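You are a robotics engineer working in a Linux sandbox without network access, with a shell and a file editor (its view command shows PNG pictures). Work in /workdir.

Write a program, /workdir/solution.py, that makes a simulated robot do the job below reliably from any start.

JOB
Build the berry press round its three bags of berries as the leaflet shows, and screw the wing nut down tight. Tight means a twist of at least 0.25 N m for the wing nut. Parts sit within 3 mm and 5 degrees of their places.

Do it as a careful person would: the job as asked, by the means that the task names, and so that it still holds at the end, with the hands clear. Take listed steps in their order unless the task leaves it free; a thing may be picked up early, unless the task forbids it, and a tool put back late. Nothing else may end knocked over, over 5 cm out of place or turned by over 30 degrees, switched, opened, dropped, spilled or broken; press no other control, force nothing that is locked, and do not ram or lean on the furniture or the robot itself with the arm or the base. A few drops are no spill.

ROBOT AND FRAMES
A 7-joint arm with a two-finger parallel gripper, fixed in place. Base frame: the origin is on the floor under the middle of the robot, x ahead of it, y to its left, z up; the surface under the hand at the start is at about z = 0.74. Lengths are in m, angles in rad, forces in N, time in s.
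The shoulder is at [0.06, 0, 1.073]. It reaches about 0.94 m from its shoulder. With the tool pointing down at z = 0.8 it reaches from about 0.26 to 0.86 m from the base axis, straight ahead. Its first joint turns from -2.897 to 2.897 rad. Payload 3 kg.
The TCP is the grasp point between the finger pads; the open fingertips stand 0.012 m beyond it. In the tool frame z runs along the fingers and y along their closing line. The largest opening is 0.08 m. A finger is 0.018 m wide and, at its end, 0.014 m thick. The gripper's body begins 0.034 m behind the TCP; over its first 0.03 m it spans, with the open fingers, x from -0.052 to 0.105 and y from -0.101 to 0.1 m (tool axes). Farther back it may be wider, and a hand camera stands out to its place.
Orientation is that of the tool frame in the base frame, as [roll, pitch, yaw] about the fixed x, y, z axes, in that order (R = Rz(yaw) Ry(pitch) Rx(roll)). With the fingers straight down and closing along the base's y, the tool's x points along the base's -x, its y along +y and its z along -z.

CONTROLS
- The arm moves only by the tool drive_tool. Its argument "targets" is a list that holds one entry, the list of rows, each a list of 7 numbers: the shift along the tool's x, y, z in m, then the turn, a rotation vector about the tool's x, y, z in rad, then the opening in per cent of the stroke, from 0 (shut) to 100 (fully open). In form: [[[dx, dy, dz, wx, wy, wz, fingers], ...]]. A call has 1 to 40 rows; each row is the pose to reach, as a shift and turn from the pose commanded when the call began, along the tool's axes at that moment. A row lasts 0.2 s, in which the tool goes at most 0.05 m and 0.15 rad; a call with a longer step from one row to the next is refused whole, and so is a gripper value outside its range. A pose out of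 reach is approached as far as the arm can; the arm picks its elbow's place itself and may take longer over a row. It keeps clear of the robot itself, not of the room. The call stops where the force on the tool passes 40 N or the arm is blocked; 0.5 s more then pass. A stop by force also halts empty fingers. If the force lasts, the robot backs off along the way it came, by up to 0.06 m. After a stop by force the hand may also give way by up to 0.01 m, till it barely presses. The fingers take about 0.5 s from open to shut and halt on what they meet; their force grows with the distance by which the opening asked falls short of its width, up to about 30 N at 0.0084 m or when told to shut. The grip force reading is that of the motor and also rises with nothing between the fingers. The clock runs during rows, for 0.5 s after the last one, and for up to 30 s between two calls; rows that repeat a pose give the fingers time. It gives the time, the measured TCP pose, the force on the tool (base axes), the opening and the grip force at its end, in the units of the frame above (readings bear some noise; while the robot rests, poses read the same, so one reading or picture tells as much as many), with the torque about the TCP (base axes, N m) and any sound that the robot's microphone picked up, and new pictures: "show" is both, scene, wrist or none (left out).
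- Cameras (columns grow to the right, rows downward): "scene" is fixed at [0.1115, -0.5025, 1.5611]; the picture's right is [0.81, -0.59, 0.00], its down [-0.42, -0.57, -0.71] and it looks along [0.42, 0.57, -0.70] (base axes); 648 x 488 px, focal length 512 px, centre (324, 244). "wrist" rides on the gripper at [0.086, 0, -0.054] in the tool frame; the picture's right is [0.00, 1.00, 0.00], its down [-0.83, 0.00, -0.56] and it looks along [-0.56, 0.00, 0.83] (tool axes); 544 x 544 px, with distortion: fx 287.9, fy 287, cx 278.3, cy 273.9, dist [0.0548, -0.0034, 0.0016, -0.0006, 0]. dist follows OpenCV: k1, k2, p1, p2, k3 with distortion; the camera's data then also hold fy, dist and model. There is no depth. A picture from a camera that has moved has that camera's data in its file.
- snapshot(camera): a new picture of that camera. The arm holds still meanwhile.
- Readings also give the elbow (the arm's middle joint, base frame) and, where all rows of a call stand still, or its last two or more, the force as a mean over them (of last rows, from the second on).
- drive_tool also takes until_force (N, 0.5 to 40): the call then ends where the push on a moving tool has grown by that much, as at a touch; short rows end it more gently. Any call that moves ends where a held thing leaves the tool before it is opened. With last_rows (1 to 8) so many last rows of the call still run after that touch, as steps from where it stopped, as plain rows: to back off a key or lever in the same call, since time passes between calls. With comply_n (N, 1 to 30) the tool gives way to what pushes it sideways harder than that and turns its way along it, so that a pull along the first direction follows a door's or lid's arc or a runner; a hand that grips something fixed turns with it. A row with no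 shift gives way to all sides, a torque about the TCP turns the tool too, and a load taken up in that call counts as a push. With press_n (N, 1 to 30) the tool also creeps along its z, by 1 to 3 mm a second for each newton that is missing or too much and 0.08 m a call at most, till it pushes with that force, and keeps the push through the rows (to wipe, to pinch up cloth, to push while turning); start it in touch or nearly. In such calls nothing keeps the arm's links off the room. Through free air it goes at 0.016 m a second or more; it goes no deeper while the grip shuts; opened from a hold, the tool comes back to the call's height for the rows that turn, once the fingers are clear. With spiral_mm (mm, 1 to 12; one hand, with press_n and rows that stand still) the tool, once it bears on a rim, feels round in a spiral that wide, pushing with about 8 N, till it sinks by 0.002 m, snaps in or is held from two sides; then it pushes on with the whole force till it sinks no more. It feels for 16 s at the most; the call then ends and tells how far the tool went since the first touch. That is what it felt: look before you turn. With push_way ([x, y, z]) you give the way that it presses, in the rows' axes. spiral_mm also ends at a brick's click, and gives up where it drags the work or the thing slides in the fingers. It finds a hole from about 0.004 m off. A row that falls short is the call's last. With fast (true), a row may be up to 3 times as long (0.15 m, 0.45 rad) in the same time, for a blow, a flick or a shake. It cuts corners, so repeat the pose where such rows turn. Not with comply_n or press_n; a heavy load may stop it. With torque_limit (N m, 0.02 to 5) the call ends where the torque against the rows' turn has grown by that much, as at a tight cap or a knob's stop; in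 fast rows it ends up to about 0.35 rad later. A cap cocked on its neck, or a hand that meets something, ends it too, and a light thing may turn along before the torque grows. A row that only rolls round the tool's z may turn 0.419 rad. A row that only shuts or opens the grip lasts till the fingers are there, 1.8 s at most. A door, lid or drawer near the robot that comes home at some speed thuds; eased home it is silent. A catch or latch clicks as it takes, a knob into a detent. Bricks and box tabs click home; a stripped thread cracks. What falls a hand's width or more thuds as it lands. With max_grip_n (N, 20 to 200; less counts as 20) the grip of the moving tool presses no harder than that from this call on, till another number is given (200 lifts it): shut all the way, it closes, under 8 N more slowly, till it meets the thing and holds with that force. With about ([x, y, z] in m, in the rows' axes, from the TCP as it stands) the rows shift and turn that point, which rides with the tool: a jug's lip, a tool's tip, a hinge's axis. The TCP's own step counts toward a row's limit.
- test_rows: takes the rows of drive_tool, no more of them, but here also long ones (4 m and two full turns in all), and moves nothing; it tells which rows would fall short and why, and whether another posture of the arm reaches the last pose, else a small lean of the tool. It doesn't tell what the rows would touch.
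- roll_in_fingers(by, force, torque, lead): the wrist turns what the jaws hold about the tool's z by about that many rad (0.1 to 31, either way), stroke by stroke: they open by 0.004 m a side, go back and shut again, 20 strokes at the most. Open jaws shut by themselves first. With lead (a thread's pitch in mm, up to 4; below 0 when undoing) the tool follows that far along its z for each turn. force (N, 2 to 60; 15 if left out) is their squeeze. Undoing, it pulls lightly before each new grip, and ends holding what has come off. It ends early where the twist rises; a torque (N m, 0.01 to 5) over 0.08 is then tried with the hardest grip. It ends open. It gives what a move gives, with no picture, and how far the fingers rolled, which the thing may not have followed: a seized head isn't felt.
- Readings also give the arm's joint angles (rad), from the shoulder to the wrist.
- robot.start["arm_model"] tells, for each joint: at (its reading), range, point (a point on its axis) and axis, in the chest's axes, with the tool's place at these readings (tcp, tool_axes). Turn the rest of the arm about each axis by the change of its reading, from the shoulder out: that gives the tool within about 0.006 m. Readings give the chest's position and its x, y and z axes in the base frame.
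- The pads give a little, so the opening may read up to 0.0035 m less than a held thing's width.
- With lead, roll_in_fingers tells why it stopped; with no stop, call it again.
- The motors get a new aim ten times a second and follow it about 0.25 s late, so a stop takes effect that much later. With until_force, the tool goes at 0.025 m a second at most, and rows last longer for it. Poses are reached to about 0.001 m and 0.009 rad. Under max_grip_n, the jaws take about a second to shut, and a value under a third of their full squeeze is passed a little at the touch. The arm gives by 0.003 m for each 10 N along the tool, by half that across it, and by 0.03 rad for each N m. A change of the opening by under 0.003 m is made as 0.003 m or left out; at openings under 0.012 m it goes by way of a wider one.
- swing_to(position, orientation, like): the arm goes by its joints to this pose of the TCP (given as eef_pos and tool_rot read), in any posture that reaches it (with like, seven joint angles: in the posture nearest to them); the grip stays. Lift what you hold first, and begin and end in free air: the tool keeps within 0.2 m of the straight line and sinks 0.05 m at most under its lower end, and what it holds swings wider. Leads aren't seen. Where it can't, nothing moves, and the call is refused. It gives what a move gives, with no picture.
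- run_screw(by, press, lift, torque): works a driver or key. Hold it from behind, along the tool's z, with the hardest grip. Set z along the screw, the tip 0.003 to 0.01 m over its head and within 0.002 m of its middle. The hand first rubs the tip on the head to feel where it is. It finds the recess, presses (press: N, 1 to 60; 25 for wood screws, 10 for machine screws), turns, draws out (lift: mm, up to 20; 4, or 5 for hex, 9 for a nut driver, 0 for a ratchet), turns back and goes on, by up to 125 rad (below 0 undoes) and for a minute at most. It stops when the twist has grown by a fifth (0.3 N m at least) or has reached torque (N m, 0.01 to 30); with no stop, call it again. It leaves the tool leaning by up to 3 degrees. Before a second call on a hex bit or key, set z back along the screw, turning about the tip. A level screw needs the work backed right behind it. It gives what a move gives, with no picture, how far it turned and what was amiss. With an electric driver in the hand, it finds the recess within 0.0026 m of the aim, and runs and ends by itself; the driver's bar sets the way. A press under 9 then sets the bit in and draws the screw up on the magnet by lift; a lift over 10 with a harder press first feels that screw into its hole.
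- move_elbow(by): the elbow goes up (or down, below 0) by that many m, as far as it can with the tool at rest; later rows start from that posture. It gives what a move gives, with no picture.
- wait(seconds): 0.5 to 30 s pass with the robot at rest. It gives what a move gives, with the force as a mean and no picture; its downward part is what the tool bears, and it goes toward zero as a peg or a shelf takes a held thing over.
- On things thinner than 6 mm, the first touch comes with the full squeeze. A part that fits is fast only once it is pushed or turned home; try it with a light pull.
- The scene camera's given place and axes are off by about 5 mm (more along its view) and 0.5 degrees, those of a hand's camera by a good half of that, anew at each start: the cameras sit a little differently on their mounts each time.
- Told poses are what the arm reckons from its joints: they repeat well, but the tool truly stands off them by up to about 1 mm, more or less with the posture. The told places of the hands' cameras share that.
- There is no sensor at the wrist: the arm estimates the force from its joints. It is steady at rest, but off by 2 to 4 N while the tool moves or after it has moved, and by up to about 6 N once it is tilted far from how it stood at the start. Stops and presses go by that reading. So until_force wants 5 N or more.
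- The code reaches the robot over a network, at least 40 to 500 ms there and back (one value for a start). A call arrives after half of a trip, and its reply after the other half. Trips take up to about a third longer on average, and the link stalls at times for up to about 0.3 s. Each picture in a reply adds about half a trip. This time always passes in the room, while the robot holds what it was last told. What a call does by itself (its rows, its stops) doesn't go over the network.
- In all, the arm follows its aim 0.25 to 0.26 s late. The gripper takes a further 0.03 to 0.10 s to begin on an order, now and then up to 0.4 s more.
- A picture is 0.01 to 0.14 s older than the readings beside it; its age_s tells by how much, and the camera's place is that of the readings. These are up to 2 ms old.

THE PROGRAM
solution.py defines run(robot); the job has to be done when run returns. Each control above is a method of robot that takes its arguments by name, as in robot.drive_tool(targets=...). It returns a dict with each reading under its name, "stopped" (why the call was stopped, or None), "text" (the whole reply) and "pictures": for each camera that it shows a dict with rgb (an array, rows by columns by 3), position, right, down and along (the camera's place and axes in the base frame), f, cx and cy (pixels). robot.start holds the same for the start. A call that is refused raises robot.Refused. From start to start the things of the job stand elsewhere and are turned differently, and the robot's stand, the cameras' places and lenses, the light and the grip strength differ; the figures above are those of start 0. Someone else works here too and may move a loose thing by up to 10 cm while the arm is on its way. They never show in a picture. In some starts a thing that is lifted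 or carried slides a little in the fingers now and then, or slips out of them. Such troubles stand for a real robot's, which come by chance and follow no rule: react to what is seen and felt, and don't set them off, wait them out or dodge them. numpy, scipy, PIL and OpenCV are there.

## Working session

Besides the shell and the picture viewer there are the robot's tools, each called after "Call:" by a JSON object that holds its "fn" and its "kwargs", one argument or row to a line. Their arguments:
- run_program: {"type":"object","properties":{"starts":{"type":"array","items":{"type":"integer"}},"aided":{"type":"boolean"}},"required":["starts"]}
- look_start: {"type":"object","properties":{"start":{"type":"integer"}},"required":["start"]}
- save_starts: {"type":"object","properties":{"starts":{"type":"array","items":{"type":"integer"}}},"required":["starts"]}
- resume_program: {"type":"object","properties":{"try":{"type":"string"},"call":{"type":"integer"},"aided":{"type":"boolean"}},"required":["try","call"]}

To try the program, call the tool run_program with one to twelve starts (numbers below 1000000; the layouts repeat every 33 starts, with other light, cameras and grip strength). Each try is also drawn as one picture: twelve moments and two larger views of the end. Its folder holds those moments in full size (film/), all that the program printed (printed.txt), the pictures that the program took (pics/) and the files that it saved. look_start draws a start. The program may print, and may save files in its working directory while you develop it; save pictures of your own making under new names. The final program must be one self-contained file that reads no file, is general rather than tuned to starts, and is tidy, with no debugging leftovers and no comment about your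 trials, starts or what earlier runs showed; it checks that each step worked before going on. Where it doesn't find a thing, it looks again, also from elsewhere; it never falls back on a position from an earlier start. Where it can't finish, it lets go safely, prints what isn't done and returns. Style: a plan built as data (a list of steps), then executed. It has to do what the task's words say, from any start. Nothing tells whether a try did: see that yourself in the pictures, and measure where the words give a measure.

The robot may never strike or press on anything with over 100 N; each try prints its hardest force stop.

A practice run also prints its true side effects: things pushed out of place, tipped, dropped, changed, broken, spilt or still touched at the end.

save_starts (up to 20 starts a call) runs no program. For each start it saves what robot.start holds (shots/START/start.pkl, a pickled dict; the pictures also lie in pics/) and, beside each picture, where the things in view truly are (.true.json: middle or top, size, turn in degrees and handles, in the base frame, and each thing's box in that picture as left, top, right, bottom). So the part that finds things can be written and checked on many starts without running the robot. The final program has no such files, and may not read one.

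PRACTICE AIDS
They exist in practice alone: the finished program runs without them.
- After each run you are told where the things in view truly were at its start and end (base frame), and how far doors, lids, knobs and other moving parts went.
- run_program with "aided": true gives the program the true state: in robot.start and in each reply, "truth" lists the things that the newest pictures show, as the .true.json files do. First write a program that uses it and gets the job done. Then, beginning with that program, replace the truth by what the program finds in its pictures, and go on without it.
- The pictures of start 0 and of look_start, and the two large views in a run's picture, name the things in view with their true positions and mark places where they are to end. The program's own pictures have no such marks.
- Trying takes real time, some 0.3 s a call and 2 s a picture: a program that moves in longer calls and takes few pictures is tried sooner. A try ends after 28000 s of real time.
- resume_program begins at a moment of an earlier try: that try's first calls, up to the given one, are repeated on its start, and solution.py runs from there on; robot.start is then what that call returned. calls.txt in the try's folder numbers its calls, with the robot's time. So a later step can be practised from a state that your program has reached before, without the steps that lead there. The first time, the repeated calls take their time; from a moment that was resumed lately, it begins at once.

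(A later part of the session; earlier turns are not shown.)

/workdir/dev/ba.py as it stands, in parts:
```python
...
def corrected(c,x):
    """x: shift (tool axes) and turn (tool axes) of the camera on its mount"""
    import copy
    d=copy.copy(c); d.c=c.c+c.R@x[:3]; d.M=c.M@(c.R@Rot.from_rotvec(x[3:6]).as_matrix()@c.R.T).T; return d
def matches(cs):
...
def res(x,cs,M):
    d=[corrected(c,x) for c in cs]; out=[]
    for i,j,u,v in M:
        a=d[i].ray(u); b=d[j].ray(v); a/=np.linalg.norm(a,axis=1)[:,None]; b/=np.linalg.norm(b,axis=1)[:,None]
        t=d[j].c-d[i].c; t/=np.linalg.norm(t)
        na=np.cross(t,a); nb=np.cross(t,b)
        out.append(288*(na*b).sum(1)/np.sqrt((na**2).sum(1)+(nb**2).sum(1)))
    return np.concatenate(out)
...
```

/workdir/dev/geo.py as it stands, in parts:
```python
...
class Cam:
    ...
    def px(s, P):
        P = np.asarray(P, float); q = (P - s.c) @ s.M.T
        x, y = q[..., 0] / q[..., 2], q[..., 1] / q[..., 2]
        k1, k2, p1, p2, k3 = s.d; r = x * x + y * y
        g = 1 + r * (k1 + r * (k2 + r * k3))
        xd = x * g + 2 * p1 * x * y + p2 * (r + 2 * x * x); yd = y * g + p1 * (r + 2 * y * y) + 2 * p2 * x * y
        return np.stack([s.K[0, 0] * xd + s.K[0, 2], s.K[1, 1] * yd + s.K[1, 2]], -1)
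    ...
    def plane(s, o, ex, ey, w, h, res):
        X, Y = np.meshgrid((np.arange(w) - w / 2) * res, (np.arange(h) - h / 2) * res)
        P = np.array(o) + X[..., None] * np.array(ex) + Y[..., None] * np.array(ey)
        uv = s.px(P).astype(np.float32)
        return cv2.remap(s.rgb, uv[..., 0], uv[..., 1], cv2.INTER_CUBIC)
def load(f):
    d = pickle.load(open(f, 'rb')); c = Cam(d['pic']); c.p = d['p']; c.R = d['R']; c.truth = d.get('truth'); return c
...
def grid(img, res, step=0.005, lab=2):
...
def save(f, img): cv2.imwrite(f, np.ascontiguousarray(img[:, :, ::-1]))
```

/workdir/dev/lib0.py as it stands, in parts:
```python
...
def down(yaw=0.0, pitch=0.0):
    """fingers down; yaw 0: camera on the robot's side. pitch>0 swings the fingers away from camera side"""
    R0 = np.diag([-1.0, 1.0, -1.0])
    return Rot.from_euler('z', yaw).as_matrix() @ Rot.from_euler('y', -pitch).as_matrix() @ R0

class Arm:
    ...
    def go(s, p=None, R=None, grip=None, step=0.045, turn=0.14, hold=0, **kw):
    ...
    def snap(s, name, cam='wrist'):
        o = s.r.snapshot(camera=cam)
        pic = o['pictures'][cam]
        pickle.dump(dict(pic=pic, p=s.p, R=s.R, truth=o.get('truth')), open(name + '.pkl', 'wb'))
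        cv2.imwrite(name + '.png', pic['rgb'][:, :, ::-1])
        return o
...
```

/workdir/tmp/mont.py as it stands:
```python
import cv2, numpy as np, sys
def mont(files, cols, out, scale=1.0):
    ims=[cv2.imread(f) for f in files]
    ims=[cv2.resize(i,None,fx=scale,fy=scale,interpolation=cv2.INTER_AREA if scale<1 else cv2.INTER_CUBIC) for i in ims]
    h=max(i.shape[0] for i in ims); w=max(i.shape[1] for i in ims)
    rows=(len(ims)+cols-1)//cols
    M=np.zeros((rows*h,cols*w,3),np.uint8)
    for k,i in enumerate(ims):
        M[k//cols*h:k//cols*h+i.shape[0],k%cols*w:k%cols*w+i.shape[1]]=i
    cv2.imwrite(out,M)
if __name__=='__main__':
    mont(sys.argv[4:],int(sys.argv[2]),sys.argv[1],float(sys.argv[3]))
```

```bash
cd /workdir/dev; cat > ../tmp/t1.py <<'E'
import sys; sys.path.insert(0,'/workdir/dev')
from geo import *
R='/workdir/runs/006_start0/'
ims=[]
for i,ax in ((0,0),(1,1),(2,1)):
    c=load(R+f'hand{i}.pkl')
    im=c.plane(c.p-c.R[:,2]*0.08,c.R[:,ax],c.R[:,2],620,600,0.0004)
    ims.append(grid(im,0.0004,0.01,2))
save('/workdir/tmp/m1.png',np.hstack(ims))
E
python3 ../tmp/t1.py; cat > e3.py <<'E'
def run(robot):
    a = Arm(robot)
    c=np.array([0.6144,0.0922,0])
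    a.go([0.55,0.1,1.05],down())
    a.go(c+[0,0,1.0],down(),grip=12.5)
    for x,y in [(-0.028,0.05),(-0.026,0.05),(-0.024,0.05),(-0.022,0.05),(-0.02,0.05),(-0.034,0.05),(-0.03,0.05),(0.02,0.05),(0.022,0.05),(0.024,0.05),(0.026,0.05),(0.028,0.05),(0.03,0.05),(0.026,0),(0.03,0),(0.034,0),(0.04,0),(0.05,0),(0.06,0),(0.07,0),(0.086,0),(0.105,0),(0.086,0.018),(0.086,0.025),(0,0.05),(0,0.07),(0,-0.07),(0,0.09),(0,0.11),(-0.045,0.02),(-0.045,-0.02)]:
        p=c+[x,-y,0.955]
        a.go(p); a.go(p+[0,0,-0.045]); a.go(p+[0,0,-0.135],until_force=6)
        print('probe',x,y,'behind %.4f'%(0.934-a.p[2]),a.last['wrist_force'],(a.last['stopped'] or '')[:10], np.round(a.p-p,4)[:2])
        a.go(p)
    a.go(c+[0,0,1.05])
    a.go([0.47,0.42,0.9]); a.go([0.47,0.42,0.78]); a.go([0.47,0.42,0.74],until_force=6); print('tray floor',a.p)
    a.go(a.p+[0,0,0.001]); a.go(a.p+[-0.06,0,0],until_force=25); print('pull',a.p,a.last['wrist_force'],a.last['stopped'])
    a.go(a.p+[0.002,0,0.15]); a.snap('after','scene')
    a.go([0.4,0.2,0.9]); a.go([0.4,0.2,0.78]); a.go([0.4,0.2,0.74],until_force=6); print('table',a.p)
    a.go(a.p+[0.0,0,0.25])
E
cat lib0.py e3.py > ../solution.py
```

```text
(no output)
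```

View /workdir/tmp/m1.png

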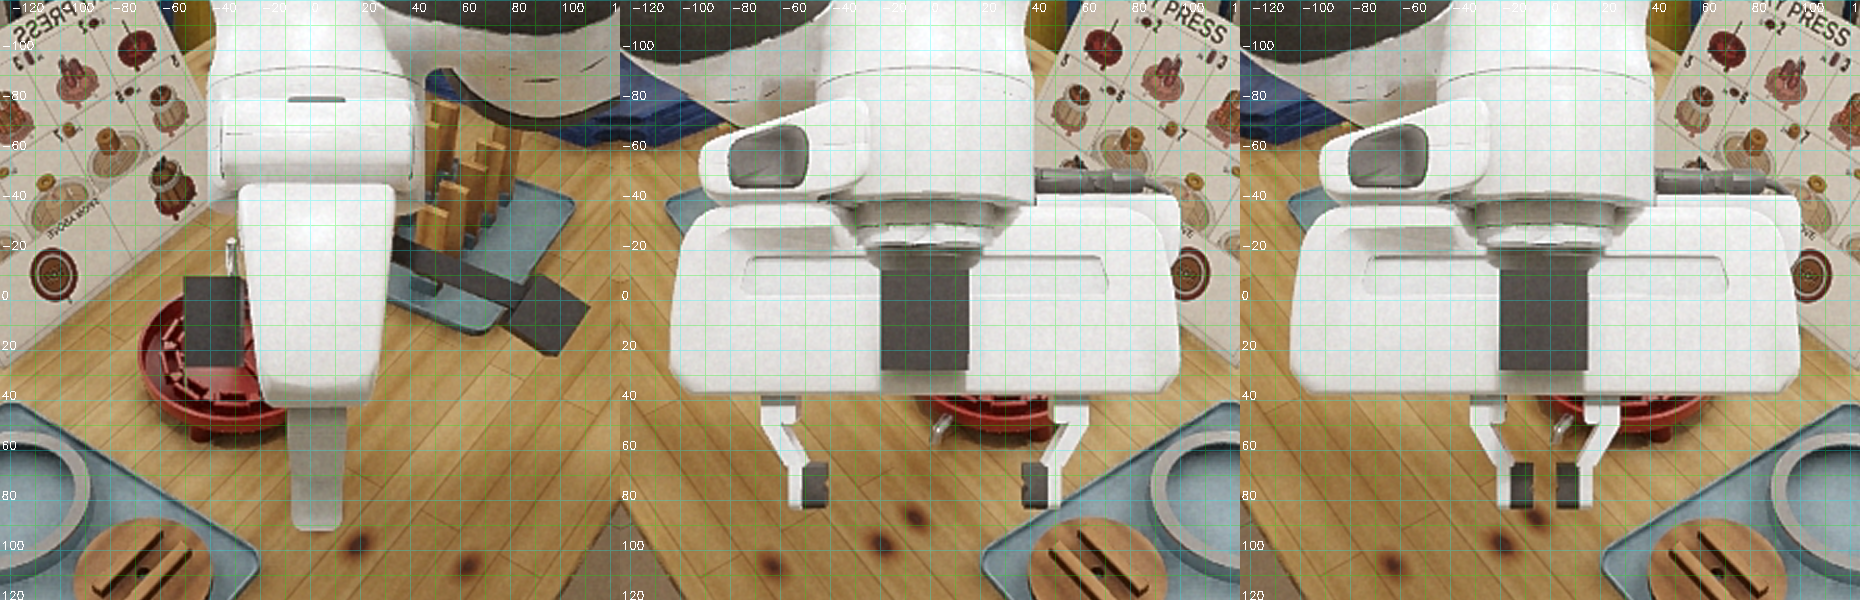

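Call:
{"fn": "run_program", "kwargs": {
  "starts": [0]
}}

```text
start 0: the program ran to its end; ended at 204 s after 138 calls; force stops 3, the hardest at 41 N; side effects: none; picture: runs/007_start0/film.png
truly, at the start (base frame, m): berry press pan middle [0.601, 0.091, 0.837], turned -85.0 degrees; muslin berry bag middle [0.737, 0.487, 0.783], turned -95.0 degrees; muslin berry bag middle [0.729, 0.397, 0.783], turned -95.0 degrees; muslin berry bag middle [0.722, 0.307, 0.783], turned -95.0 degrees; press stave middle [0.558, 0.511, 0.801], turned -95.0 degrees; press stave middle [0.554, 0.461, 0.801], turned -95.0 degrees; press stave middle [0.55, 0.411, 0.801], turned -95.0 degrees; press stave middle [0.546, 0.361, 0.801], turned -95.0 degrees; press stave middle [0.542, 0.312, 0.801], turned -95.0 degrees; press stave middle [0.643, 0.504, 0.801], turned -95.0 degrees; press stave middle [0.639, 0.454, 0.801], turned -95.0 degrees; press stave middle [0.635, 0.404, 0.801], turned -95.0 degrees; press stave middle [0.631, 0.355, 0.801], turned -95.0 degrees; press stave middle [0.627, 0.305, 0.801], turned -95.0 degrees; basket hoop middle [0.694, -0.197, 0.754], turned -91.0 degrees; pressing board middle [0.534, -0.179, 0.758], turned -91.0 degrees
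truly, at the end (base frame, m): berry press pan middle [0.601, 0.091, 0.837], turned -85.0 degrees; muslin berry bag middle [0.676, 0.495, 0.783], turned -93.0 degrees; muslin berry bag middle [0.672, 0.405, 0.783], turned -92.0 degrees; muslin berry bag middle [0.669, 0.315, 0.783], turned -92.0 degrees; press stave middle [0.496, 0.513, 0.801], turned -93.0 degrees; press stave middle [0.494, 0.463, 0.801], turned -92.0 degrees; press stave middle [0.492, 0.413, 0.801], turned -92.0 degrees; press stave middle [0.49, 0.363, 0.801], turned -92.0 degrees; press stave middle [0.488, 0.313, 0.801], turned -92.0 degrees; press stave middle [0.582, 0.509, 0.801], turned -93.0 degrees; press stave middle [0.579, 0.459, 0.801], turned -93.0 degrees; press stave middle [0.577, 0.409, 0.801], turned -92.0 degrees; press stave middle [0.575, 0.359, 0.801], turned -92.0 degrees; press stave middle [0.573, 0.309, 0.801], turned -92.0 degrees; basket hoop middle [0.694, -0.197, 0.754], turned -91.0 degrees; pressing board middle [0.534, -0.179, 0.758], turned -91.0 degrees
probe -0.028 0.05 behind 0.1144 [0.7, -1.0, -1.2]  [-0.0004  0.0003]
probe -0.026 0.05 behind 0.1150 [3.3, -1.4, 0.5]  [0.0002 0.0004]
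probe -0.024 0.05 behind 0.1144 [0.9, -1.0, 1.2]  [-0.001   0.0001]
probe -0.022 0.05 behind 0.0950 [2.0, -1.1, -0.6] stopped in [0.0001 0.0007]
probe -0.02 0.05 behind 0.0383 [1.2, -1.5, 0.3] stopped in [-0.0006  0.0004]
probe -0.034 0.05 behind 0.1141 [0.0, -0.3, -1.0]  [-0.0005  0.    ]
probe -0.03 0.05 behind 0.1145 [0.6, 0.1, 0.5]  [0.0001 0.001 ]
probe 0.02 0.05 behind 0.0342 [0.0, 0.1, 0.9] stopped in [-0.0005  0.0004]
probe 0.022 0.05 behind 0.0352 [1.1, -1.0, 0.9] stopped in [0.0002 0.    ]
probe 0.024 0.05 behind 0.0394 [3.5, -0.3, 0.7] stopped in [ 0.0012 -0.0003]
probe 0.026 0.05 behind 0.0921 [0.3, -0.2, 0.3] stopped in [ 0.0007 -0.0003]
probe 0.028 0.05 behind 0.0927 [1.6, -0.1, -0.2] stopped in [0.0001 0.0008]
probe 0.03 0.05 behind 0.1033 [0.1, -0.9, -0.4] stopped in [0.0002 0.0003]
probe 0.026 0 behind 0.0628 [2.7, -1.6, 0.3] stopped in [0.0005 0.0003]
probe 0.03 0 behind 0.0872 [-0.6, -1.1, 0.9] stopped in [ 0.0005 -0.0006]
probe 0.034 0 behind 0.0859 [0.0, -2.1, 0.7] stopped in [-0.0003  0.0005]
probe 0.04 0 behind 0.0834 [-0.8, -1.1, 0.7] stopped in [-0.0005  0.    ]
probe 0.05 0 behind 0.0786 [0.1, -0.5, 0.2] stopped in [ 0.0001 -0.0002]
probe 0.06 0 behind 0.0758 [0.1, -1.5, 1.0] stopped in [-0.0002  0.    ]
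probe 0.07 0 behind 0.0719 [0.5, -2.1, 0.3] stopped in [-0.0001  0.0006]
probe 0.086 0 behind 0.0547 [0.6, 0.9, -0.9] stopped in [-0.0006  0.0006]
probe 0.105 0 behind 0.0535 [2.2, -0.3, -0.8] stopped in [-0.0007 -0.0005]
probe 0.086 0.018 behind 0.0915 [-0.7, -0.5, -1.1] stopped in [-0.0004 -0.0003]
probe 0.086 0.025 behind 0.1147 [1.4, -0.2, 1.3]  [0.0002 0.0003]
probe 0 0.05 behind 0.0341 [2.9, -2.4, -1.6] stopped in [0.0006 0.0003]
probe 0 0.07 behind 0.0345 [0.9, -2.2, 1.4] stopped in [0.0005 0.001 ]
probe 0 -0.07 behind 0.0335 [0.2, -0.5, 0.6] stopped in [0.0002 0.0012]
probe 0 0.09 behind 0.0349 [0.3, 0.9, 0.5] stopped in [0.0005 0.0003]
probe 0 0.11 behind 0.1139 [0.4, -4.2, -0.9]  [-0.0007  0.0003]
probe -0.045 0.02 behind 0.0446 [0.0, -0.4, 2.8] stopped in [ 0.0011 -0.0003]
probe -0.045 -0.02 behind 0.0441 [0.0, -0.9, -1.0] stopped in [ 0.0007 -0.0005]
tray floor [0.4695 0.4201 0.7566]
pull [0.4124 0.4194 0.7583] [7.8, 1.8, -0.7] None
table [0.3999 0.1999 0.7527]
```

```bash
cd /workdir; head -12 runs/007_start0/printed.txt | cut -c1-150
```

```text
probe -0.028 0.05 behind 0.1144 [0.7, -1.0, -1.2]  [-0.0004  0.0003]
probe -0.026 0.05 behind 0.1150 [3.3, -1.4, 0.5]  [0.0002 0.0004]
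probe -0.024 0.05 behind 0.1144 [0.9, -1.0, 1.2]  [-0.001   0.0001]
probe -0.022 0.05 behind 0.0950 [2.0, -1.1, -0.6] stopped in [0.0001 0.0007]
probe -0.02 0.05 behind 0.0383 [1.2, -1.5, 0.3] stopped in [-0.0006  0.0004]
probe -0.034 0.05 behind 0.1141 [0.0, -0.3, -1.0]  [-0.0005  0.    ]
probe -0.03 0.05 behind 0.1145 [0.6, 0.1, 0.5]  [0.0001 0.001 ]
probe 0.02 0.05 behind 0.0342 [0.0, 0.1, 0.9] stopped in [-0.0005  0.0004]
probe 0.022 0.05 behind 0.0352 [1.1, -1.0, 0.9] stopped in [0.0002 0.    ]
probe 0.024 0.05 behind 0.0394 [3.5, -0.3, 0.7] stopped in [ 0.0012 -0.0003]
probe 0.026 0.05 behind 0.0921 [0.3, -0.2, 0.3] stopped in [ 0.0007 -0.0003]
probe 0.028 0.05 behind 0.0927 [1.6, -0.1, -0.2] stopped in [0.0001 0.0008]
```

```bash
cd /workdir/dev; cat > ../tmp/t1.py <<'E'
import sys; sys.path.insert(0,'/workdir/dev')
from ba import *
np.set_printoptions(precision=2,suppress=True,linewidth=150)
R='/workdir/runs/006_start0/'
cs=[load(R+f'cal{i}.pkl') for i in range(9)]
for c in cs: print(1000*c.R.T@(c.c-c.p),1000*Rot.from_matrix((c.M@c.R).T@(cs[0].M@cs[0].R)).as_rotvec())
M=matches(cs); x=np.zeros(6)
for th in (6,3,1.5):
    M2=[]
    for m in M:
        r=res(x,cs,[m]); k=abs(r)<th
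        if k.sum()>=8 and k.mean()>0.4: M2.append((m[0],m[1],m[2][k],m[3][k]))
    o=least_squares(res,x,args=(cs,M2),loss='cauchy',f_scale=th/4,x_scale=0.001); x=o.x
    r=res(x,cs,M2); print(len(M2),np.round(x*1000,2),len(r),np.median(abs(r)),np.median(abs(res(x*0,cs,M2))), np.sqrt(np.diag(np.linalg.inv(o.jac.T@o.jac)))*1000*.3)
np.save('/workdir/tmp/x0.npy',x)
save('/workdir/tmp/m1.png',np.vstack([np.hstack([cv2.resize(c.rgb,None,fx=.6,fy=.6,interpolation=cv2.INTER_AREA) for c in cs[k:k+4]]) for k in (1,5)]))
E
python3 ../tmp/t1.py
```

```text
[ 85.79   0.82 -54.17] [0. 0. 0.]
[ 86.99   0.11 -53.77] [-0.08 -0.02  0.46]
[ 85.67   0.76 -53.77] [-0.21 -0.01  0.76]
[ 85.49  -0.34 -53.94] [-0.93 -0.02  1.37]
[ 86.6   -0.84 -54.  ] [-1.91 -0.16 -0.34]
[ 86.56  -0.41 -54.  ] [-0.63 -0.57  1.62]
[ 85.49  -0.39 -54.44] [-0.82  0.3   0.24]
[ 85.69   0.59 -53.95] [ 0.15  0.66 -0.07]
[ 86.1    0.94 -53.64] [-0.44 -0.41  1.02]
14 [-0.65 -0.9  -0.69  5.88  1.92  0.41] 728 0.2470841752671013 0.537356951549334 [0.2  0.08 0.17 0.2  0.59 0.36]
14 [-0.23 -1.01 -0.42  5.67  0.86 -0.01] 697 0.23117710225096536 0.48616796588927347 [0.23 0.09 0.19 0.22 0.65 0.41]
14 [-0.   -1.04 -0.23  5.55  0.3  -0.24] 654 0.2112118072802185 0.4372554886604387 [0.28 0.11 0.23 0.27 0.78 0.51]
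```

View /workdir/tmp/m1.png

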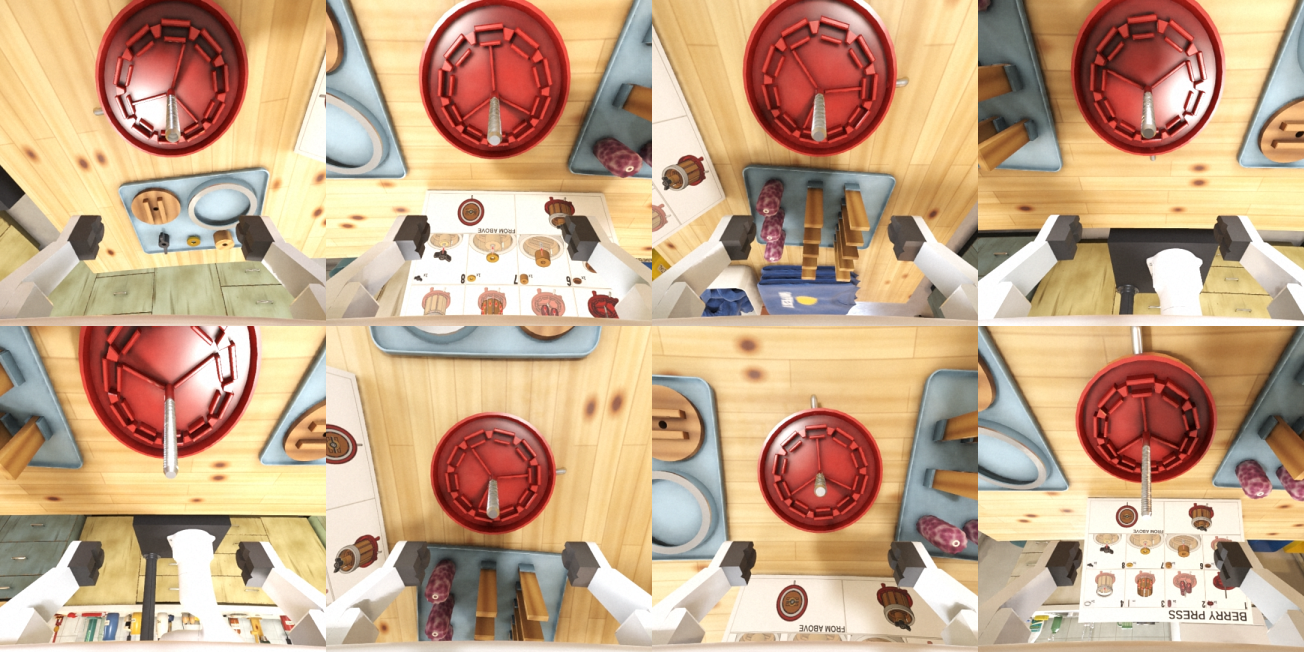

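```bash
cd /workdir/dev; cat > ../tmp/t3.py <<'E'
import sys; sys.path.insert(0,'/workdir/dev')
from ba import *
import copy
from scipy.ndimage import map_coordinates, gaussian_filter1d
np.set_printoptions(precision=2,suppress=True,linewidth=170)
R='/workdir/runs/006_start0/'
cs=[load(R+f'cal{i}.pkl') for i in range(9)]+[load(f'/workdir/runs/005_start0/pan{i}.pkl') for i in (0,1,2,3,4,7)]+[load('/workdir/runs/004_start0/pan1.pkl')]
if len(sys.argv)>1:
    mt=np.mean([c.R.T@(c.c-c.p) for c in cs[:5]],0); MR=cs[0].M@cs[0].R
    for c in cs: c.c=c.p+c.R@mt; c.M=MR@c.R.T
names='x y yaw Rrim zrim Rin zs r1 r2 r3 r4 w1 w2 wt zw rtip ztip'.split()
g0=np.array([615.5,92,math.radians(185)*1000,104,797,100,792,60.5,64.5,75.5,80,13,16.5,17.5,792,4.5,934])/1000
def model(g):
    x,y,yaw,Rr,zr,Ri,zs,r1,r2,r3,r4,w1,w2,wt,zw,rt,zt=g
    P=[];T=[];L=[]
    def circ(r,z,n,l):
        a=np.arange(n)*2*np.pi/n; P.append(np.c_[r*np.cos(a),r*np.sin(a),a*0+z]); T.append(np.c_[-np.sin(a),np.cos(a),a*0]); L.extend([l]*n)
    def seg(a,b,z,n,l,k):
        c,s=math.cos(k*np.pi/5),math.sin(k*np.pi/5); Q=np.array([[c,s],[-s,c]]); a=np.array(a)@Q; b=np.array(b)@Q
        t=(np.arange(n)+.5)/n; P.append(np.c_[a+t[:,None]*(b-a),t*0+z]); d=(b-a)/np.linalg.norm(b-a); T.append(np.tile([*d,0],(n,1))); L.extend([l]*n)
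    circ(Rr,zr,200,0); circ(Ri,zr,100,1); circ(rt,zt,16,8)
    for k in range(10):
        for j,(r,w) in enumerate(((r1,w1),(r2,w1),(r3,w2),(r4,w2))): seg((r,-w*.8),(r,w*.8),zs,5,2+j,k)
        seg((.066,wt),(.074,wt),zw,4,6,k); seg((.066,-wt),(.074,-wt),zw,4,6,k)
    P=np.vstack(P);T=np.vstack(T); Q=Rot.from_euler('z',yaw).as_matrix()
    return P@Q.T+[x,y,0],T@Q.T,np.array(L)
def search(c,P,T,rng):
    u=c.px(P); t=c.px(P+T*1e-4)-u; t/=np.linalg.norm(t,axis=1)[:,None]; n=np.c_[t[:,1],-t[:,0]]
    s=np.arange(-rng-1.5,rng+1.51,0.25); G=(u[:,None]+s[None,:,None]*n[:,None]).astype(np.float32)
    pr=sum(cv2.remap(c.f,(G[...,0]+k*t[:,:1]).astype(np.float32),(G[...,1]+k*t[:,1:]).astype(np.float32),cv2.INTER_CUBIC) for k in(-1,0,1))/3
    gr=np.linalg.norm(gaussian_filter1d(pr,2,axis=1,order=1),axis=2)*4
    pk=(gr[:,1:-1]>gr[:,:-2])&(gr[:,1:-1]>=gr[:,2:])&(abs(s[1:-1])<=rng)
    sc=np.where(pk,gr[:,1:-1]*np.exp(-.5*(s[1:-1]/rng)**2),0); k=sc.argmax(1)+1; i=np.arange(len(u))
    a,b,d=gr[i,k-1],gr[i,k],gr[i,k+1]; o=s[k]+.25*.5*(a-d)/np.minimum(a-2*b+d,-1e-9)
    ok=(sc.max(1)>6)&(u.min(1)>6)&(u.max(1)<538)&(u[:,1]<355)
    return u+o[:,None]*n,n,ok
for c in cs: c.f=c.rgb.astype(np.float32)
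x=np.r_[np.load('/workdir/tmp/x0.npy'),g0]
for it,rng in enumerate((4,3,2,1.5,1.5,1.5)):
    P,T,L=model(x[6:]); S=[search(corrected(c,x),P,T,rng) for c in cs]
    if it<2: S=[(u,n,ok&(L==0)) for u,n,ok in S]
    def f(z):
        P,_,_=model(z[6:]); return np.concatenate([((corrected(c,z).px(P)-u)*n).sum(1)[ok] for c,(u,n,ok) in zip(cs,S)]+[(z[6:]-g0)*30,z[:6]*30])
    o=least_squares(f,x,loss='cauchy',f_scale=0.4,x_scale=0.001); x=o.x
    print(x[:6]*1000,np.median(abs(o.fun)),len(o.fun))
print({n:round(float(v)*1000,2) for n,v in zip(names,x[6:])}); print(np.sqrt(np.diag(np.linalg.inv(o.jac.T@o.jac)))*300)
P,T,L=model(x[6:])
for c,(u,n,ok) in zip(cs,S):
    def f1(d): return ((corrected(c,x).px(P+[d[0],d[1],d[2]])-u)*n).sum(1)[ok]
    print(least_squares(f1,np.zeros(3),loss='cauchy',f_scale=.4,x_scale=.001).x*1000,end=' ')
np.save('/workdir/tmp/x1.npy',x)
c=corrected(cs[-1],x); u,n,ok=S[-1]; rr=((c.px(P)-u)*n).sum(1)[:200]; F=abs(np.fft.rfft(np.where(ok[:200],np.clip(rr,-1,1),0))); print(np.argsort(-F)[:5],np.sort(-F)[:5]/100)
E
python3 ../tmp/t3.py; python3 ../tmp/t3.py eef
```

```text
[ 0.37 -1.48 -0.93  3.74 -0.2   0.61] 0.14958237574123212 2687
[ 0.39 -1.41 -0.96  3.95 -0.19  0.75] 0.14594847734843414 2773
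[ 0.2  -1.31 -0.97  4.23  0.48  0.52] 0.20471678135722315 8597
[ 0.22 -1.32 -1.02  4.17  0.51  0.51] 0.19610137880612233 8513
[ 0.24 -1.33 -1.03  4.15  0.46  0.5 ] 0.19841233923837942 8521
[ 0.26 -1.33 -1.04  4.13  0.43  0.48] 0.1996247908390518 8521
{'x': 617.36, 'y': 92.08, 'yaw': 3227.33, 'Rrim': 103.73, 'zrim': 796.19, 'Rin': 99.63, 'zs': 791.39, 'r1': 60.45, 'r2': 64.14, 'r3': 75.18, 'r4': 79.54, 'w1': 13.03, 'w2': 16.14, 'wt': 17.42, 'zw': 790.83, 'rtip': 4.23, 'ztip': 934.36}
[ 0.04  0.03  0.04  0.12  0.14  0.13  0.01  0.01  0.21  0.02  0.03  0.02  0.05  0.02  0.03  0.02  0.02 10.   10.01  0.01  0.05  0.02  0.07]
[-0.    0.03  0.32] [ 0.1  -0.1  -0.11] [ 0.16 -0.12 -0.06] [ 0.01  0.07 -0.04] [0.03 0.1  0.15] [ 0.13 -0.06 -0.  ] [-0.17 -0.06  0.28] [-0.03 -0.38 -0.22] [-0.18  0.09  0.07] [ 0.   -0.11 -0.19] [-0.17  0.02 -0.17] [ 0.07  0.15 -0.15] [0.04 0.09 0.09] [-0.14  0.13  0.07] [-0.13 -0.13  0.47] [-0.16  0.09 -0.31] [40  2  1  3 41] [-0.11 -0.11 -0.09 -0.07 -0.06]
[ 0.35 -1.03 -0.57  4.31 -0.52  2.67] 0.16818597974356544 2686
[ 0.34 -0.99 -0.69  4.42 -0.35  2.9 ] 0.15983543640782483 2772
[ 0.3  -1.11 -0.74  4.04 -0.13  2.66] 0.2231585487477254 8586
[ 0.34 -1.16 -0.75  3.86 -0.19  2.53] 0.21308977603121362 8527
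[ 0.35 -1.16 -0.78  3.86 -0.15  2.51] 0.21323200656280777 8523
[ 0.35 -1.16 -0.79  3.86 -0.14  2.49] 0.21562872391729088 8526
{'x': 617.1, 'y': 91.39, 'yaw': 3225.8, 'Rrim': 103.68, 'zrim': 796.23, 'Rin': 99.57, 'zs': 791.39, 'r1': 60.43, 'r2': 64.21, 'r3': 75.16, 'r4': 79.57, 'w1': 12.97, 'w2': 15.62, 'wt': 17.43, 'zw': 790.94, 'rtip': 4.21, 'ztip': 934.23}
[ 0.04  0.03  0.04  0.12  0.14  0.12  0.01  0.01  0.21  0.02  0.03  0.02  0.04  0.02  0.02  0.02  0.02 10.   10.06  0.01  0.05  0.02  0.07]
[-0.02  0.12 -0.07] [ 0.31 -0.33 -0.08] [ 0.02  0.02 -0.05] [-0.12  0.15 -0.19] [-0.18  0.24 -0.05] [ 0.01  0.03 -0.12] [-0.15 -0.05 -0.08] [ 0.01 -0.2  -0.14] [-0.1  -0.02  0.18] [-0.33 -0.23 -0.13] [ 0.06  0.02 -0.03] [ 0.23 -0.09 -0.03] [ 0.09  0.03 -0.02] [-0.23 -0.07  0.21] [-0.09  0.46  0.4 ] [ 0.03 -0.   -0.05] [40 41  2  1 39] [-0.12 -0.06 -0.06 -0.05 -0.04]
```

```bash
cd /workdir/dev; python3 ../tmp/t3.py >/dev/null; cat > ../tmp/t1.py <<'E'
import sys; sys.path.insert(0,'/workdir/dev')
from ba import *
x=np.load('/workdir/tmp/x1.npy')
L=lambda r,n: corrected(load(f'/workdir/runs/00{r}_start0/{n}.pkl'),x)
ims=[]
for c,o,res_ in [(L(4,'parts0'),(0.534,-0.179,0.772),0.0003),(L(4,'parts3'),(0.534,-0.179,0.772),0.0003),(L(4,'parts0'),(0.694,-0.197,0.765),0.0004),(L(4,'parts1'),(0.53,-0.316,0.776),0.0002),
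   (L(5,'parts5'),(0.53,-0.316,0.776),0.0002),(L(5,'parts6'),(0.615,-0.336,0.758),0.0002),(L(5,'parts7'),(0.7,-0.334,0.774),0.0002)]:
    ims.append(grid(c.plane(o,[0,1,0],[1,0,0],460,460,res_),res_,0.005 if res_<0.00025 else 0.01))
c=L(5,'parts1'); ims.append(grid(c.plane((0.53,-0.316,0.76),[0,-1,0],[0,0,-1],460,460,0.0002),0.0002))
save('/workdir/tmp/m1.png',np.vstack([np.hstack(ims[:4]),np.hstack(ims[4:])]))
E
python3 ../tmp/t1.py
```

```text
(no output)
```

View /workdir/tmp/m1.png

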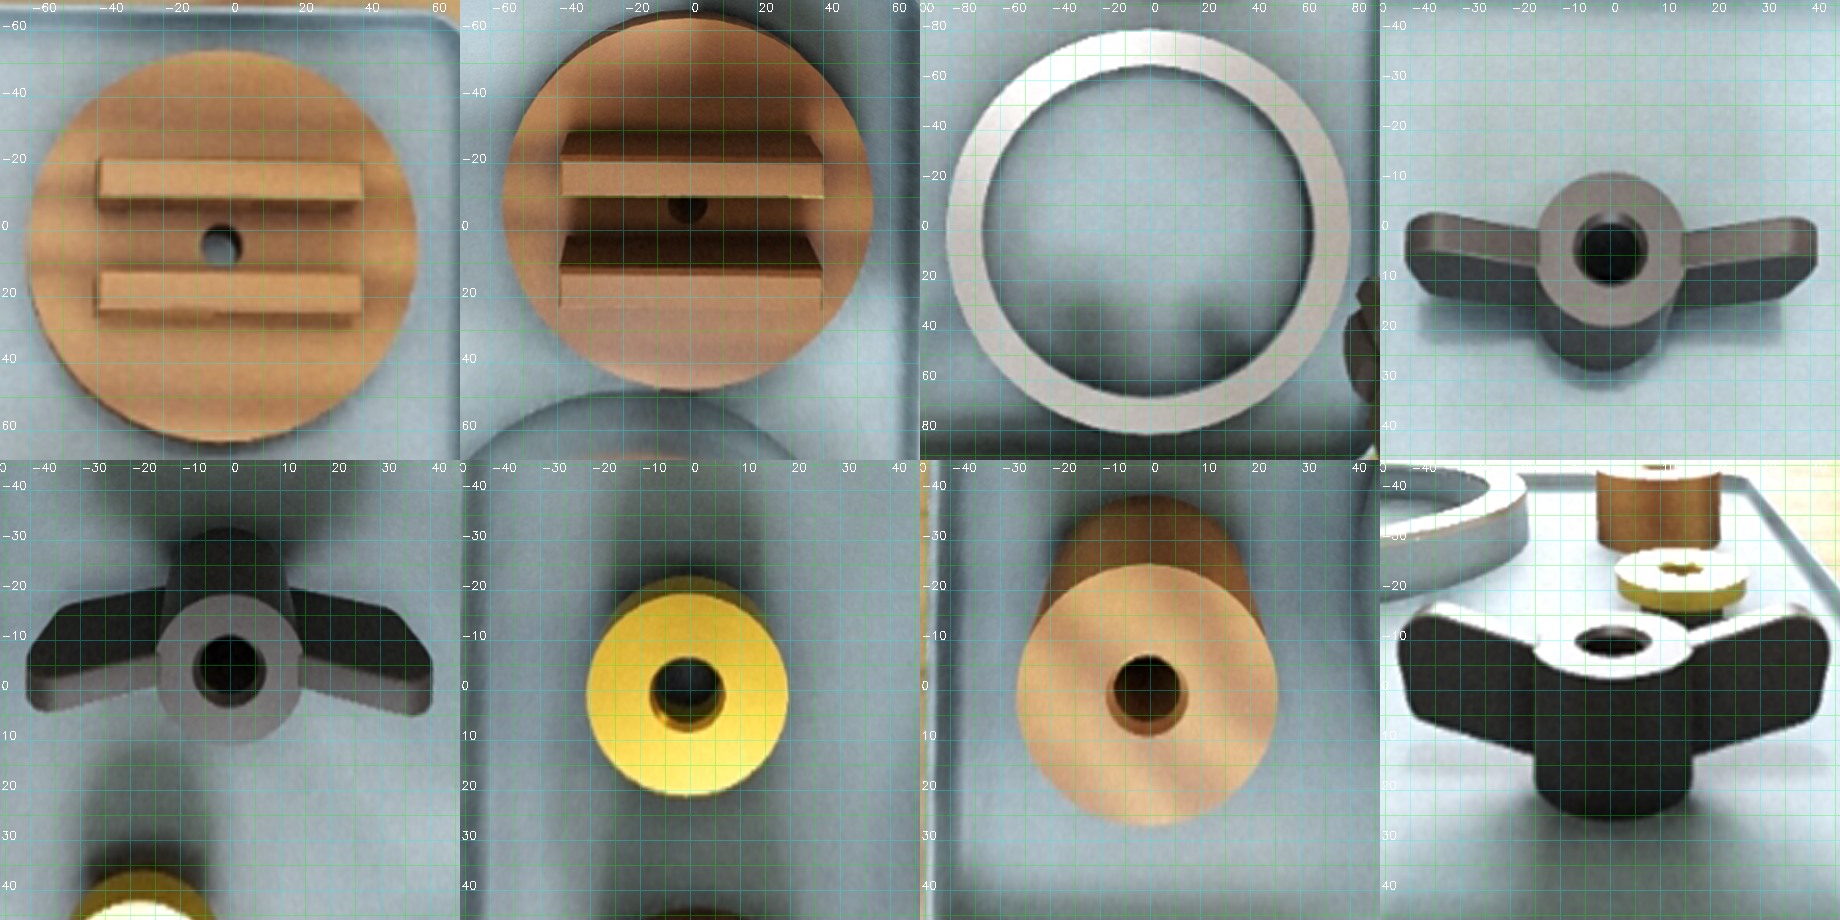

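```bash
cd /workdir; cat > dev/lib1.py <<'E'
import math, pickle
import numpy as np
import cv2
from scipy.spatial.transform import Rotation as Rot
np.set_printoptions(precision=2, suppress=True, linewidth=170)
R0 = np.diag([-1.0, 1.0, -1.0])
def rz(a): return Rot.from_euler('z', a).as_matrix()
def down(yaw=0.0, lean=0.0):
    """lean>0: the hand leans to the side away from the camera"""
    return rz(yaw) @ Rot.from_euler('y', lean).as_matrix() @ R0
def split(R, near):
    z = -R[:, 2]; ax = np.cross([0, 0, 1.0], z); n = np.linalg.norm(ax)
    t = ax / n * math.atan2(n, z[2]) if n > 1e-9 else np.zeros(3)
    Q = Rot.from_rotvec(-t).as_matrix() @ R @ R0
    y = math.atan2(Q[1, 0], Q[0, 0])
    return t, near + (y - near + math.pi) % (2 * math.pi) - math.pi
class Arm:
    def __init__(s, robot):
        s.r = robot; s.last = robot.start; s.grip = 100.0
        j = s.last['joint angles']; s.yaw = j[0] + j[2] - j[6]
    @property
    def p(s): return np.array(s.last['eef_pos'], float)
    @property
    def R(s): return Rot.from_euler('xyz', s.last['tool_rot']).as_matrix()
    @property
    def F(s): return np.array(s.last['wrist_force'], float)
    def go(s, p=None, R=None, gap=None, step=0.04, turn=0.14, hold=0, yaw=None, **kw):
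        p0, Q = s.p, s.R
        p = p0 if p is None else np.array(p, float)
        R = Q if R is None else R
        if gap is not None: s.grip = gap / 0.08 * 100
        t0, y0 = split(Q, s.yaw); t1, y1 = split(R, math.atan2(p[1], p[0] - .06) + 0.785 if yaw is None else yaw)
        n = max(1, math.ceil(np.linalg.norm(p - p0) / step), math.ceil((abs(y1 - y0) + np.linalg.norm(t1 - t0)) / turn))
        if n > 22:
            f = 0.5; s.go(p0 + f * (p - p0), Rot.from_rotvec(t0 + f * (t1 - t0)).as_matrix() @ rz(y0 + f * (y1 - y0)) @ R0, step=step, turn=turn, yaw=y0 + f * (y1 - y0), **kw)
            if s.last['stopped']: return s.last
            return s.go(p, R, step=step, turn=turn, hold=hold, yaw=y1, **kw)
        rows = []
        for k in range(1, n + 1):
            f = k / n
            Rk = Rot.from_rotvec(t0 + f * (t1 - t0)).as_matrix() @ rz(y0 + f * (y1 - y0)) @ R0
            rows.append([*map(float, Q.T @ (p - p0) * f), *map(float, Rot.from_matrix(Q.T @ Rk).as_rotvec()), float(s.grip)])
        rows += [rows[-1]] * hold
        s.last = s.r.drive_tool(targets=[rows], **kw); s.yaw = y1
        return s.last
    def jaw(s, gap, n=1, **kw):
        s.grip = gap / 0.08 * 100
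        s.last = s.r.drive_tool(targets=[[[0, 0, 0, 0, 0, 0, s.grip]] * n], **kw)
    def err(s, p, R, pt=(0, 0, 0)):
        return (s.p + s.R @ pt) - (np.array(p) + R @ pt), Rot.from_matrix(s.R @ R.T).as_rotvec()
    def snap(s, name, cam='wrist'):
        o = s.r.snapshot(camera=cam)
        pic = o['pictures'][cam]
        pickle.dump(dict(pic=pic, p=s.p, R=s.R, truth=o.get('truth'), gap=s.last['finger_gap']), open(name + '.pkl', 'wb'))
        cv2.imwrite(name + '.png', pic['rgb'][:, :, ::-1])
        return o
    def rep(s, t):
        l = s.last
        print(t, l['eef_pos'], 'F', l['wrist_force'], 'T', l['wrist_torque'], 'gap', l['finger_gap'], l['grip_force'], (l['stopped'] or '')[:60], [k for k in l['text'].split('\n') if 'sound' in k or 'hear' in k])
E
cat > dev/e4.py <<'E'
def run(robot):
    a = Arm(robot)
    c=np.array([0.6171,0.0914,0]); sp=3.2258; rad=math.radians
    bags=[(0.722,0.307),(0.729,0.397),(0.737,0.487)]
    for k,(b,beta,lean) in enumerate(zip(bags,(sp+math.pi,sp+rad(60),sp-rad(60)),(12,12,20))):
        R=down(rad(178),rad(lean)); 
        a.go([b[0]-0.03,b[1]-0.02,0.95],R,gap=0.07); a.snap('bag%d_a'%k)
        a.go([b[0],b[1],0.87],R); a.go([b[0],b[1],0.813],R,until_force=8); a.rep('at bag'); print(a.last['joint angles'])
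        if k==0:
            for g in (0.054,0.05,0.047,0.044,0.04): a.jaw(g,2); a.rep('close %g'%g)
        else: a.jaw(0.04 if k==1 else 0.0,2); a.rep('close')
        a.go([b[0],b[1],0.95],R); a.rep('lifted'); a.snap('bag%d_b'%k)
        R=down(beta,rad(lean)); u=np.array([math.cos(beta),math.sin(beta),0]); p=c+u*0.034
        a.go([0.62,0.25,1.03]); a.go(p+[0,0,1.03],R); a.go(p+[0,0,0.88],R,hold=1); print(a.last['joint angles']); a.snap('bag%d_c'%k)
        a.go(p+[0,0,0.835],R,until_force=5,step=0.003); a.rep('down')
        a.jaw(0.058,2); a.rep('open'); a.go(p+u*0.01+[0,0,0.97],R); a.snap('bag%d_d'%k)
    a.go(c+[0.03,0,1.0],down()); a.snap('bags')
    a.go([0.542,0.312,0.93],down(rad(-5)),gap=0.03); a.snap('st_a')
    for i in range(4):
        a.go([0.542,0.312,0.87],down(rad(-5))); print('err',*[e*1000 for e in a.err([0.542,0.312,0.87],down(rad(-5)))])
    a.snap('st_b')
    a.go([0.542,0.312,0.86],down(rad(-5))); a.jaw(0,2); a.rep('stave'); a.snap('st_c')
    a.go([0.542,0.312,0.9],down(rad(-5)),step=0.01); a.rep('lift'); a.go([0.542,0.312,1.0]); a.snap('st_d')
    beta=sp-rad(72); u=np.array([math.cos(beta),math.sin(beta),0]); p=c+u*0.0697; R=down(beta-math.pi/2)
    a.go(p+[0,0,1.0],R)
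    for i in range(6):
        a.go(p+[0,0,0.913],R); print('err',*[e*1000 for e in a.err(p+[0,0,0.913],R,(0,0,0.116))])
    a.snap('st_e')
E
cat dev/lib1.py dev/e4.py > solution.py
```

```text
(no output)
```

Call:
{"fn": "run_program", "kwargs": {
  "starts": [0]
}}

```text
start 0: the program ran to its end; ended at 116 s after 77 calls; force stops 0; side effects: berry stave is still touched; picture: runs/008_start0/film.png
truly, at the start (base frame, m): berry press pan middle [0.601, 0.091, 0.837], turned -85.0 degrees; muslin berry bag middle [0.737, 0.487, 0.783], turned -95.0 degrees; muslin berry bag middle [0.729, 0.397, 0.783], turned -95.0 degrees; muslin berry bag middle [0.722, 0.307, 0.783], turned -95.0 degrees; press stave middle [0.558, 0.511, 0.801], turned -95.0 degrees; press stave middle [0.554, 0.461, 0.801], turned -95.0 degrees; press stave middle [0.55, 0.411, 0.801], turned -95.0 degrees; press stave middle [0.546, 0.361, 0.801], turned -95.0 degrees; press stave middle [0.542, 0.312, 0.801], turned -95.0 degrees; press stave middle [0.643, 0.504, 0.801], turned -95.0 degrees; press stave middle [0.639, 0.454, 0.801], turned -95.0 degrees; press stave middle [0.635, 0.404, 0.801], turned -95.0 degrees; press stave middle [0.631, 0.355, 0.801], turned -95.0 degrees; press stave middle [0.627, 0.305, 0.801], turned -95.0 degrees; basket hoop middle [0.694, -0.197, 0.754], turned -91.0 degrees; pressing board middle [0.534, -0.179, 0.758], turned -91.0 degrees
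truly, at the end (base frame, m): berry press pan middle [0.601, 0.091, 0.837], turned -85.0 degrees; muslin berry bag middle [0.596, 0.12, 0.815], turned -147.0 degrees; muslin berry bag middle [0.603, 0.062, 0.815], turned -28.0 degrees; muslin berry bag middle [0.649, 0.094, 0.815], turned 92.0 degrees; press stave middle [0.558, 0.511, 0.801], turned -95.0 degrees; press stave middle [0.554, 0.461, 0.801], turned -95.0 degrees; press stave middle [0.55, 0.411, 0.801], turned -95.0 degrees; press stave middle [0.546, 0.361, 0.801], turned -95.0 degrees; press stave middle [0.591, 0.155, 0.854], turned -67.0 degrees; press stave middle [0.643, 0.504, 0.801], turned -95.0 degrees; press stave middle [0.639, 0.454, 0.801], turned -95.0 degrees; press stave middle [0.635, 0.404, 0.801], turned -95.0 degrees; press stave middle [0.631, 0.355, 0.801], turned -95.0 degrees; press stave middle [0.627, 0.305, 0.801], turned -95.0 degrees; basket hoop middle [0.694, -0.197, 0.754], turned -91.0 degrees; pressing board middle [0.534, -0.179, 0.758], turned -91.0 degrees
7215, 0.3068, 0.8124] F [1.2, 1.1, 0.1] T [-0.31, 0.18, -0.12] gap 0.0473 0.6  []
close 0.044 [0.7215, 0.3068, 0.8124] F [0.9, 1.5, -0.3] T [-0.29, 0.14, -0.12] gap 0.0465 10.5  []
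close 0.04 [0.7215, 0.3068, 0.8123] F [1.0, 1.7, -0.1] T [-0.29, 0.15, -0.12] gap 0.0465 23.6  []
lifted [0.7215, 0.3074, 0.9497] F [1.3, 1.0, -0.8] T [-0.24, 0.15, -0.15] gap 0.0465 23.3  []
[0.353, 0.51, -0.216, 1.847, 0.138, 1.009, -0.019]
down [0.6511, 0.0939, 0.8462] F [0.4, -1.2, 0.0] T [0.2, 0.27, 0.04] gap 0.0465 23.8 stopped in row 14: the force on the tool changed by as much  []
open [0.6511, 0.0939, 0.8462] F [1.2, -0.7, 0.1] T [0.15, 0.29, 0.04] gap 0.0584 0.0  []
at bag [0.7288, 0.3971, 0.8137] F [1.5, -1.2, 0.6] T [0.07, 0.21, 0.08] gap 0.0703 0.0  []
[0.398, 0.986, 0.213, 1.281, -0.421, 0.744, -2.314]
close [0.7294, 0.3972, 0.814] F [0.0, -3.4, 4.1] T [0.08, 0.28, 0.11] gap 0.0465 20.5  []
lifted [0.7282, 0.3965, 0.949] F [-2.2, -1.1, -1.4] T [0.02, -0.19, -0.05] gap 0.0465 20.5  []
[0.024, 0.265, 0.07, 2.304, 0.337, 0.49, 1.817]
down [0.6031, 0.0612, 0.8461] F [2.5, 0.3, 2.1] T [-0.21, 0.38, 0.14] gap 0.0465 20.8 stopped in row 14: the force on the tool changed by as much  []
open [0.6031, 0.0611, 0.8462] F [2.0, 0.5, 2.0] T [-0.21, 0.39, 0.16] gap 0.0584 0.0  []
at bag [0.7372, 0.4879, 0.8136] F [0.7, 1.3, 0.2] T [-0.15, 0.11, 0.09] gap 0.0703 0.0  []
[0.431, 1.237, 0.445, 0.899, -0.824, 0.876, -2.093]
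close [0.7376, 0.4877, 0.8139] F [0.7, 0.6, 1.2] T [-0.12, 0.14, -0.12] gap 0.0465 29.9  []
lifted [0.7362, 0.4861, 0.9498] F [0.3, -0.5, -0.9] T [-0.03, 0.14, -0.04] gap 0.0465 29.9  []
[-0.295, 0.339, 0.564, 2.243, -0.88, 0.672, -1.227]
down [0.5975, 0.1196, 0.8459] F [-0.3, -0.6, 2.3] T [0.13, 0.12, -0.01] gap 0.0465 29.8 stopped in row 14: the force on the tool changed by as much  []
open [0.597, 0.1187, 0.8457] F [1.1, 1.2, 0.4] T [-0.1, 0.13, -0.09] gap 0.0584 0.1  []
err [-0.7  0.4  0.1] [3.83 2.69 5.67]
err [ 0.1 -0.4  0.5] [ 5.75  1.5  -3.33]
err [-0.1  0.4 -0.8] [-6.57  0.58 -2.33]
err [ 0.6 -0.3  0.4] [-1.03 -4.93 -2.33]
stave [0.5416, 0.3126, 0.8605] F [0.9, 0.3, -0.5] T [-0.01, 0.11, 0.03] gap 0.0091 29.7  []
lift [0.5424, 0.3119, 0.8996] F [1.2, -0.3, -0.2] T [-0.01, 0.19, -0.05] gap 0.0091 29.7  []
err [ 0.48  1.05 -0.1 ] [ 0.8  -2.92  5.23]
err [-0.98  0.67  0.  ] [5.29 4.41 5.22]
err [-0.09 -1.46 -0.2 ] [-6.17  2.84 -3.76]
err [0.49 0.77 0.1 ] [ 1.   -3.92 -3.78]
err [0.48 0.8  0.  ] [ 1.19 -3.84  5.23]
err [-0.05 -0.81  0.1 ] [ 0.31  3.38 -2.78]
```

```bash
cd /workdir/runs/008_start0; python3 ../../tmp/mont.py ../../tmp/m1.png 4 0.85 bag0_a.png bag1_b.png bag2_c.png bags.png st_a.png st_b.png st_d.png st_e.png; cd /workdir; cat > dev/e5.py <<'E'
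def run(robot):
    a = Arm(robot)
    a.go([0.55,0.1,1.0],down(0.5),hold=2)
    p0,Q=a.p,a.R; j0=np.array(a.last['joint angles'])
    def raw(v,n=1,hold=0):
        v=np.array(v,float)/1000
        a.last=robot.drive_tool(targets=[[[*map(float,v*(k+1)/n),100.0] for k in range(n)]+[[*map(float,v),100.0]]*hold])
    def show(t,cmd):
        print(t,'cmd',cmd,'got',np.round(1000*Q.T@(a.p-p0),1),np.round(1000*Rot.from_matrix(Q.T@a.R).as_rotvec(),0),np.round(1000*(np.array(a.last['joint angles'])-j0)).astype(int))
    cmd=np.zeros(6)
    for ax,st in ((0,0.5),(1,0.5),(5,3),(3,3)):
        for sg in (0,1,1,1,1,-1,-1,-1,-1):
            v=np.zeros(6); v[ax]=sg*st; cmd+=v; raw(v); show(ax,cmd[ax])
    for k in range(3):
        for sg in (-1,1):
            v=np.zeros(6); v[2]=sg*20; cmd+=v; raw(v,4); show('z',cmd[2])
    for k in range(4):
        v=np.zeros(6); v[2]=2; cmd+=v; raw(v,2,3); show('z',cmd[2])
    a.last=robot.wait(seconds=3); show('wait',0)
E
cat dev/lib1.py dev/e5.py > solution.py
```

```text
(no output)
```

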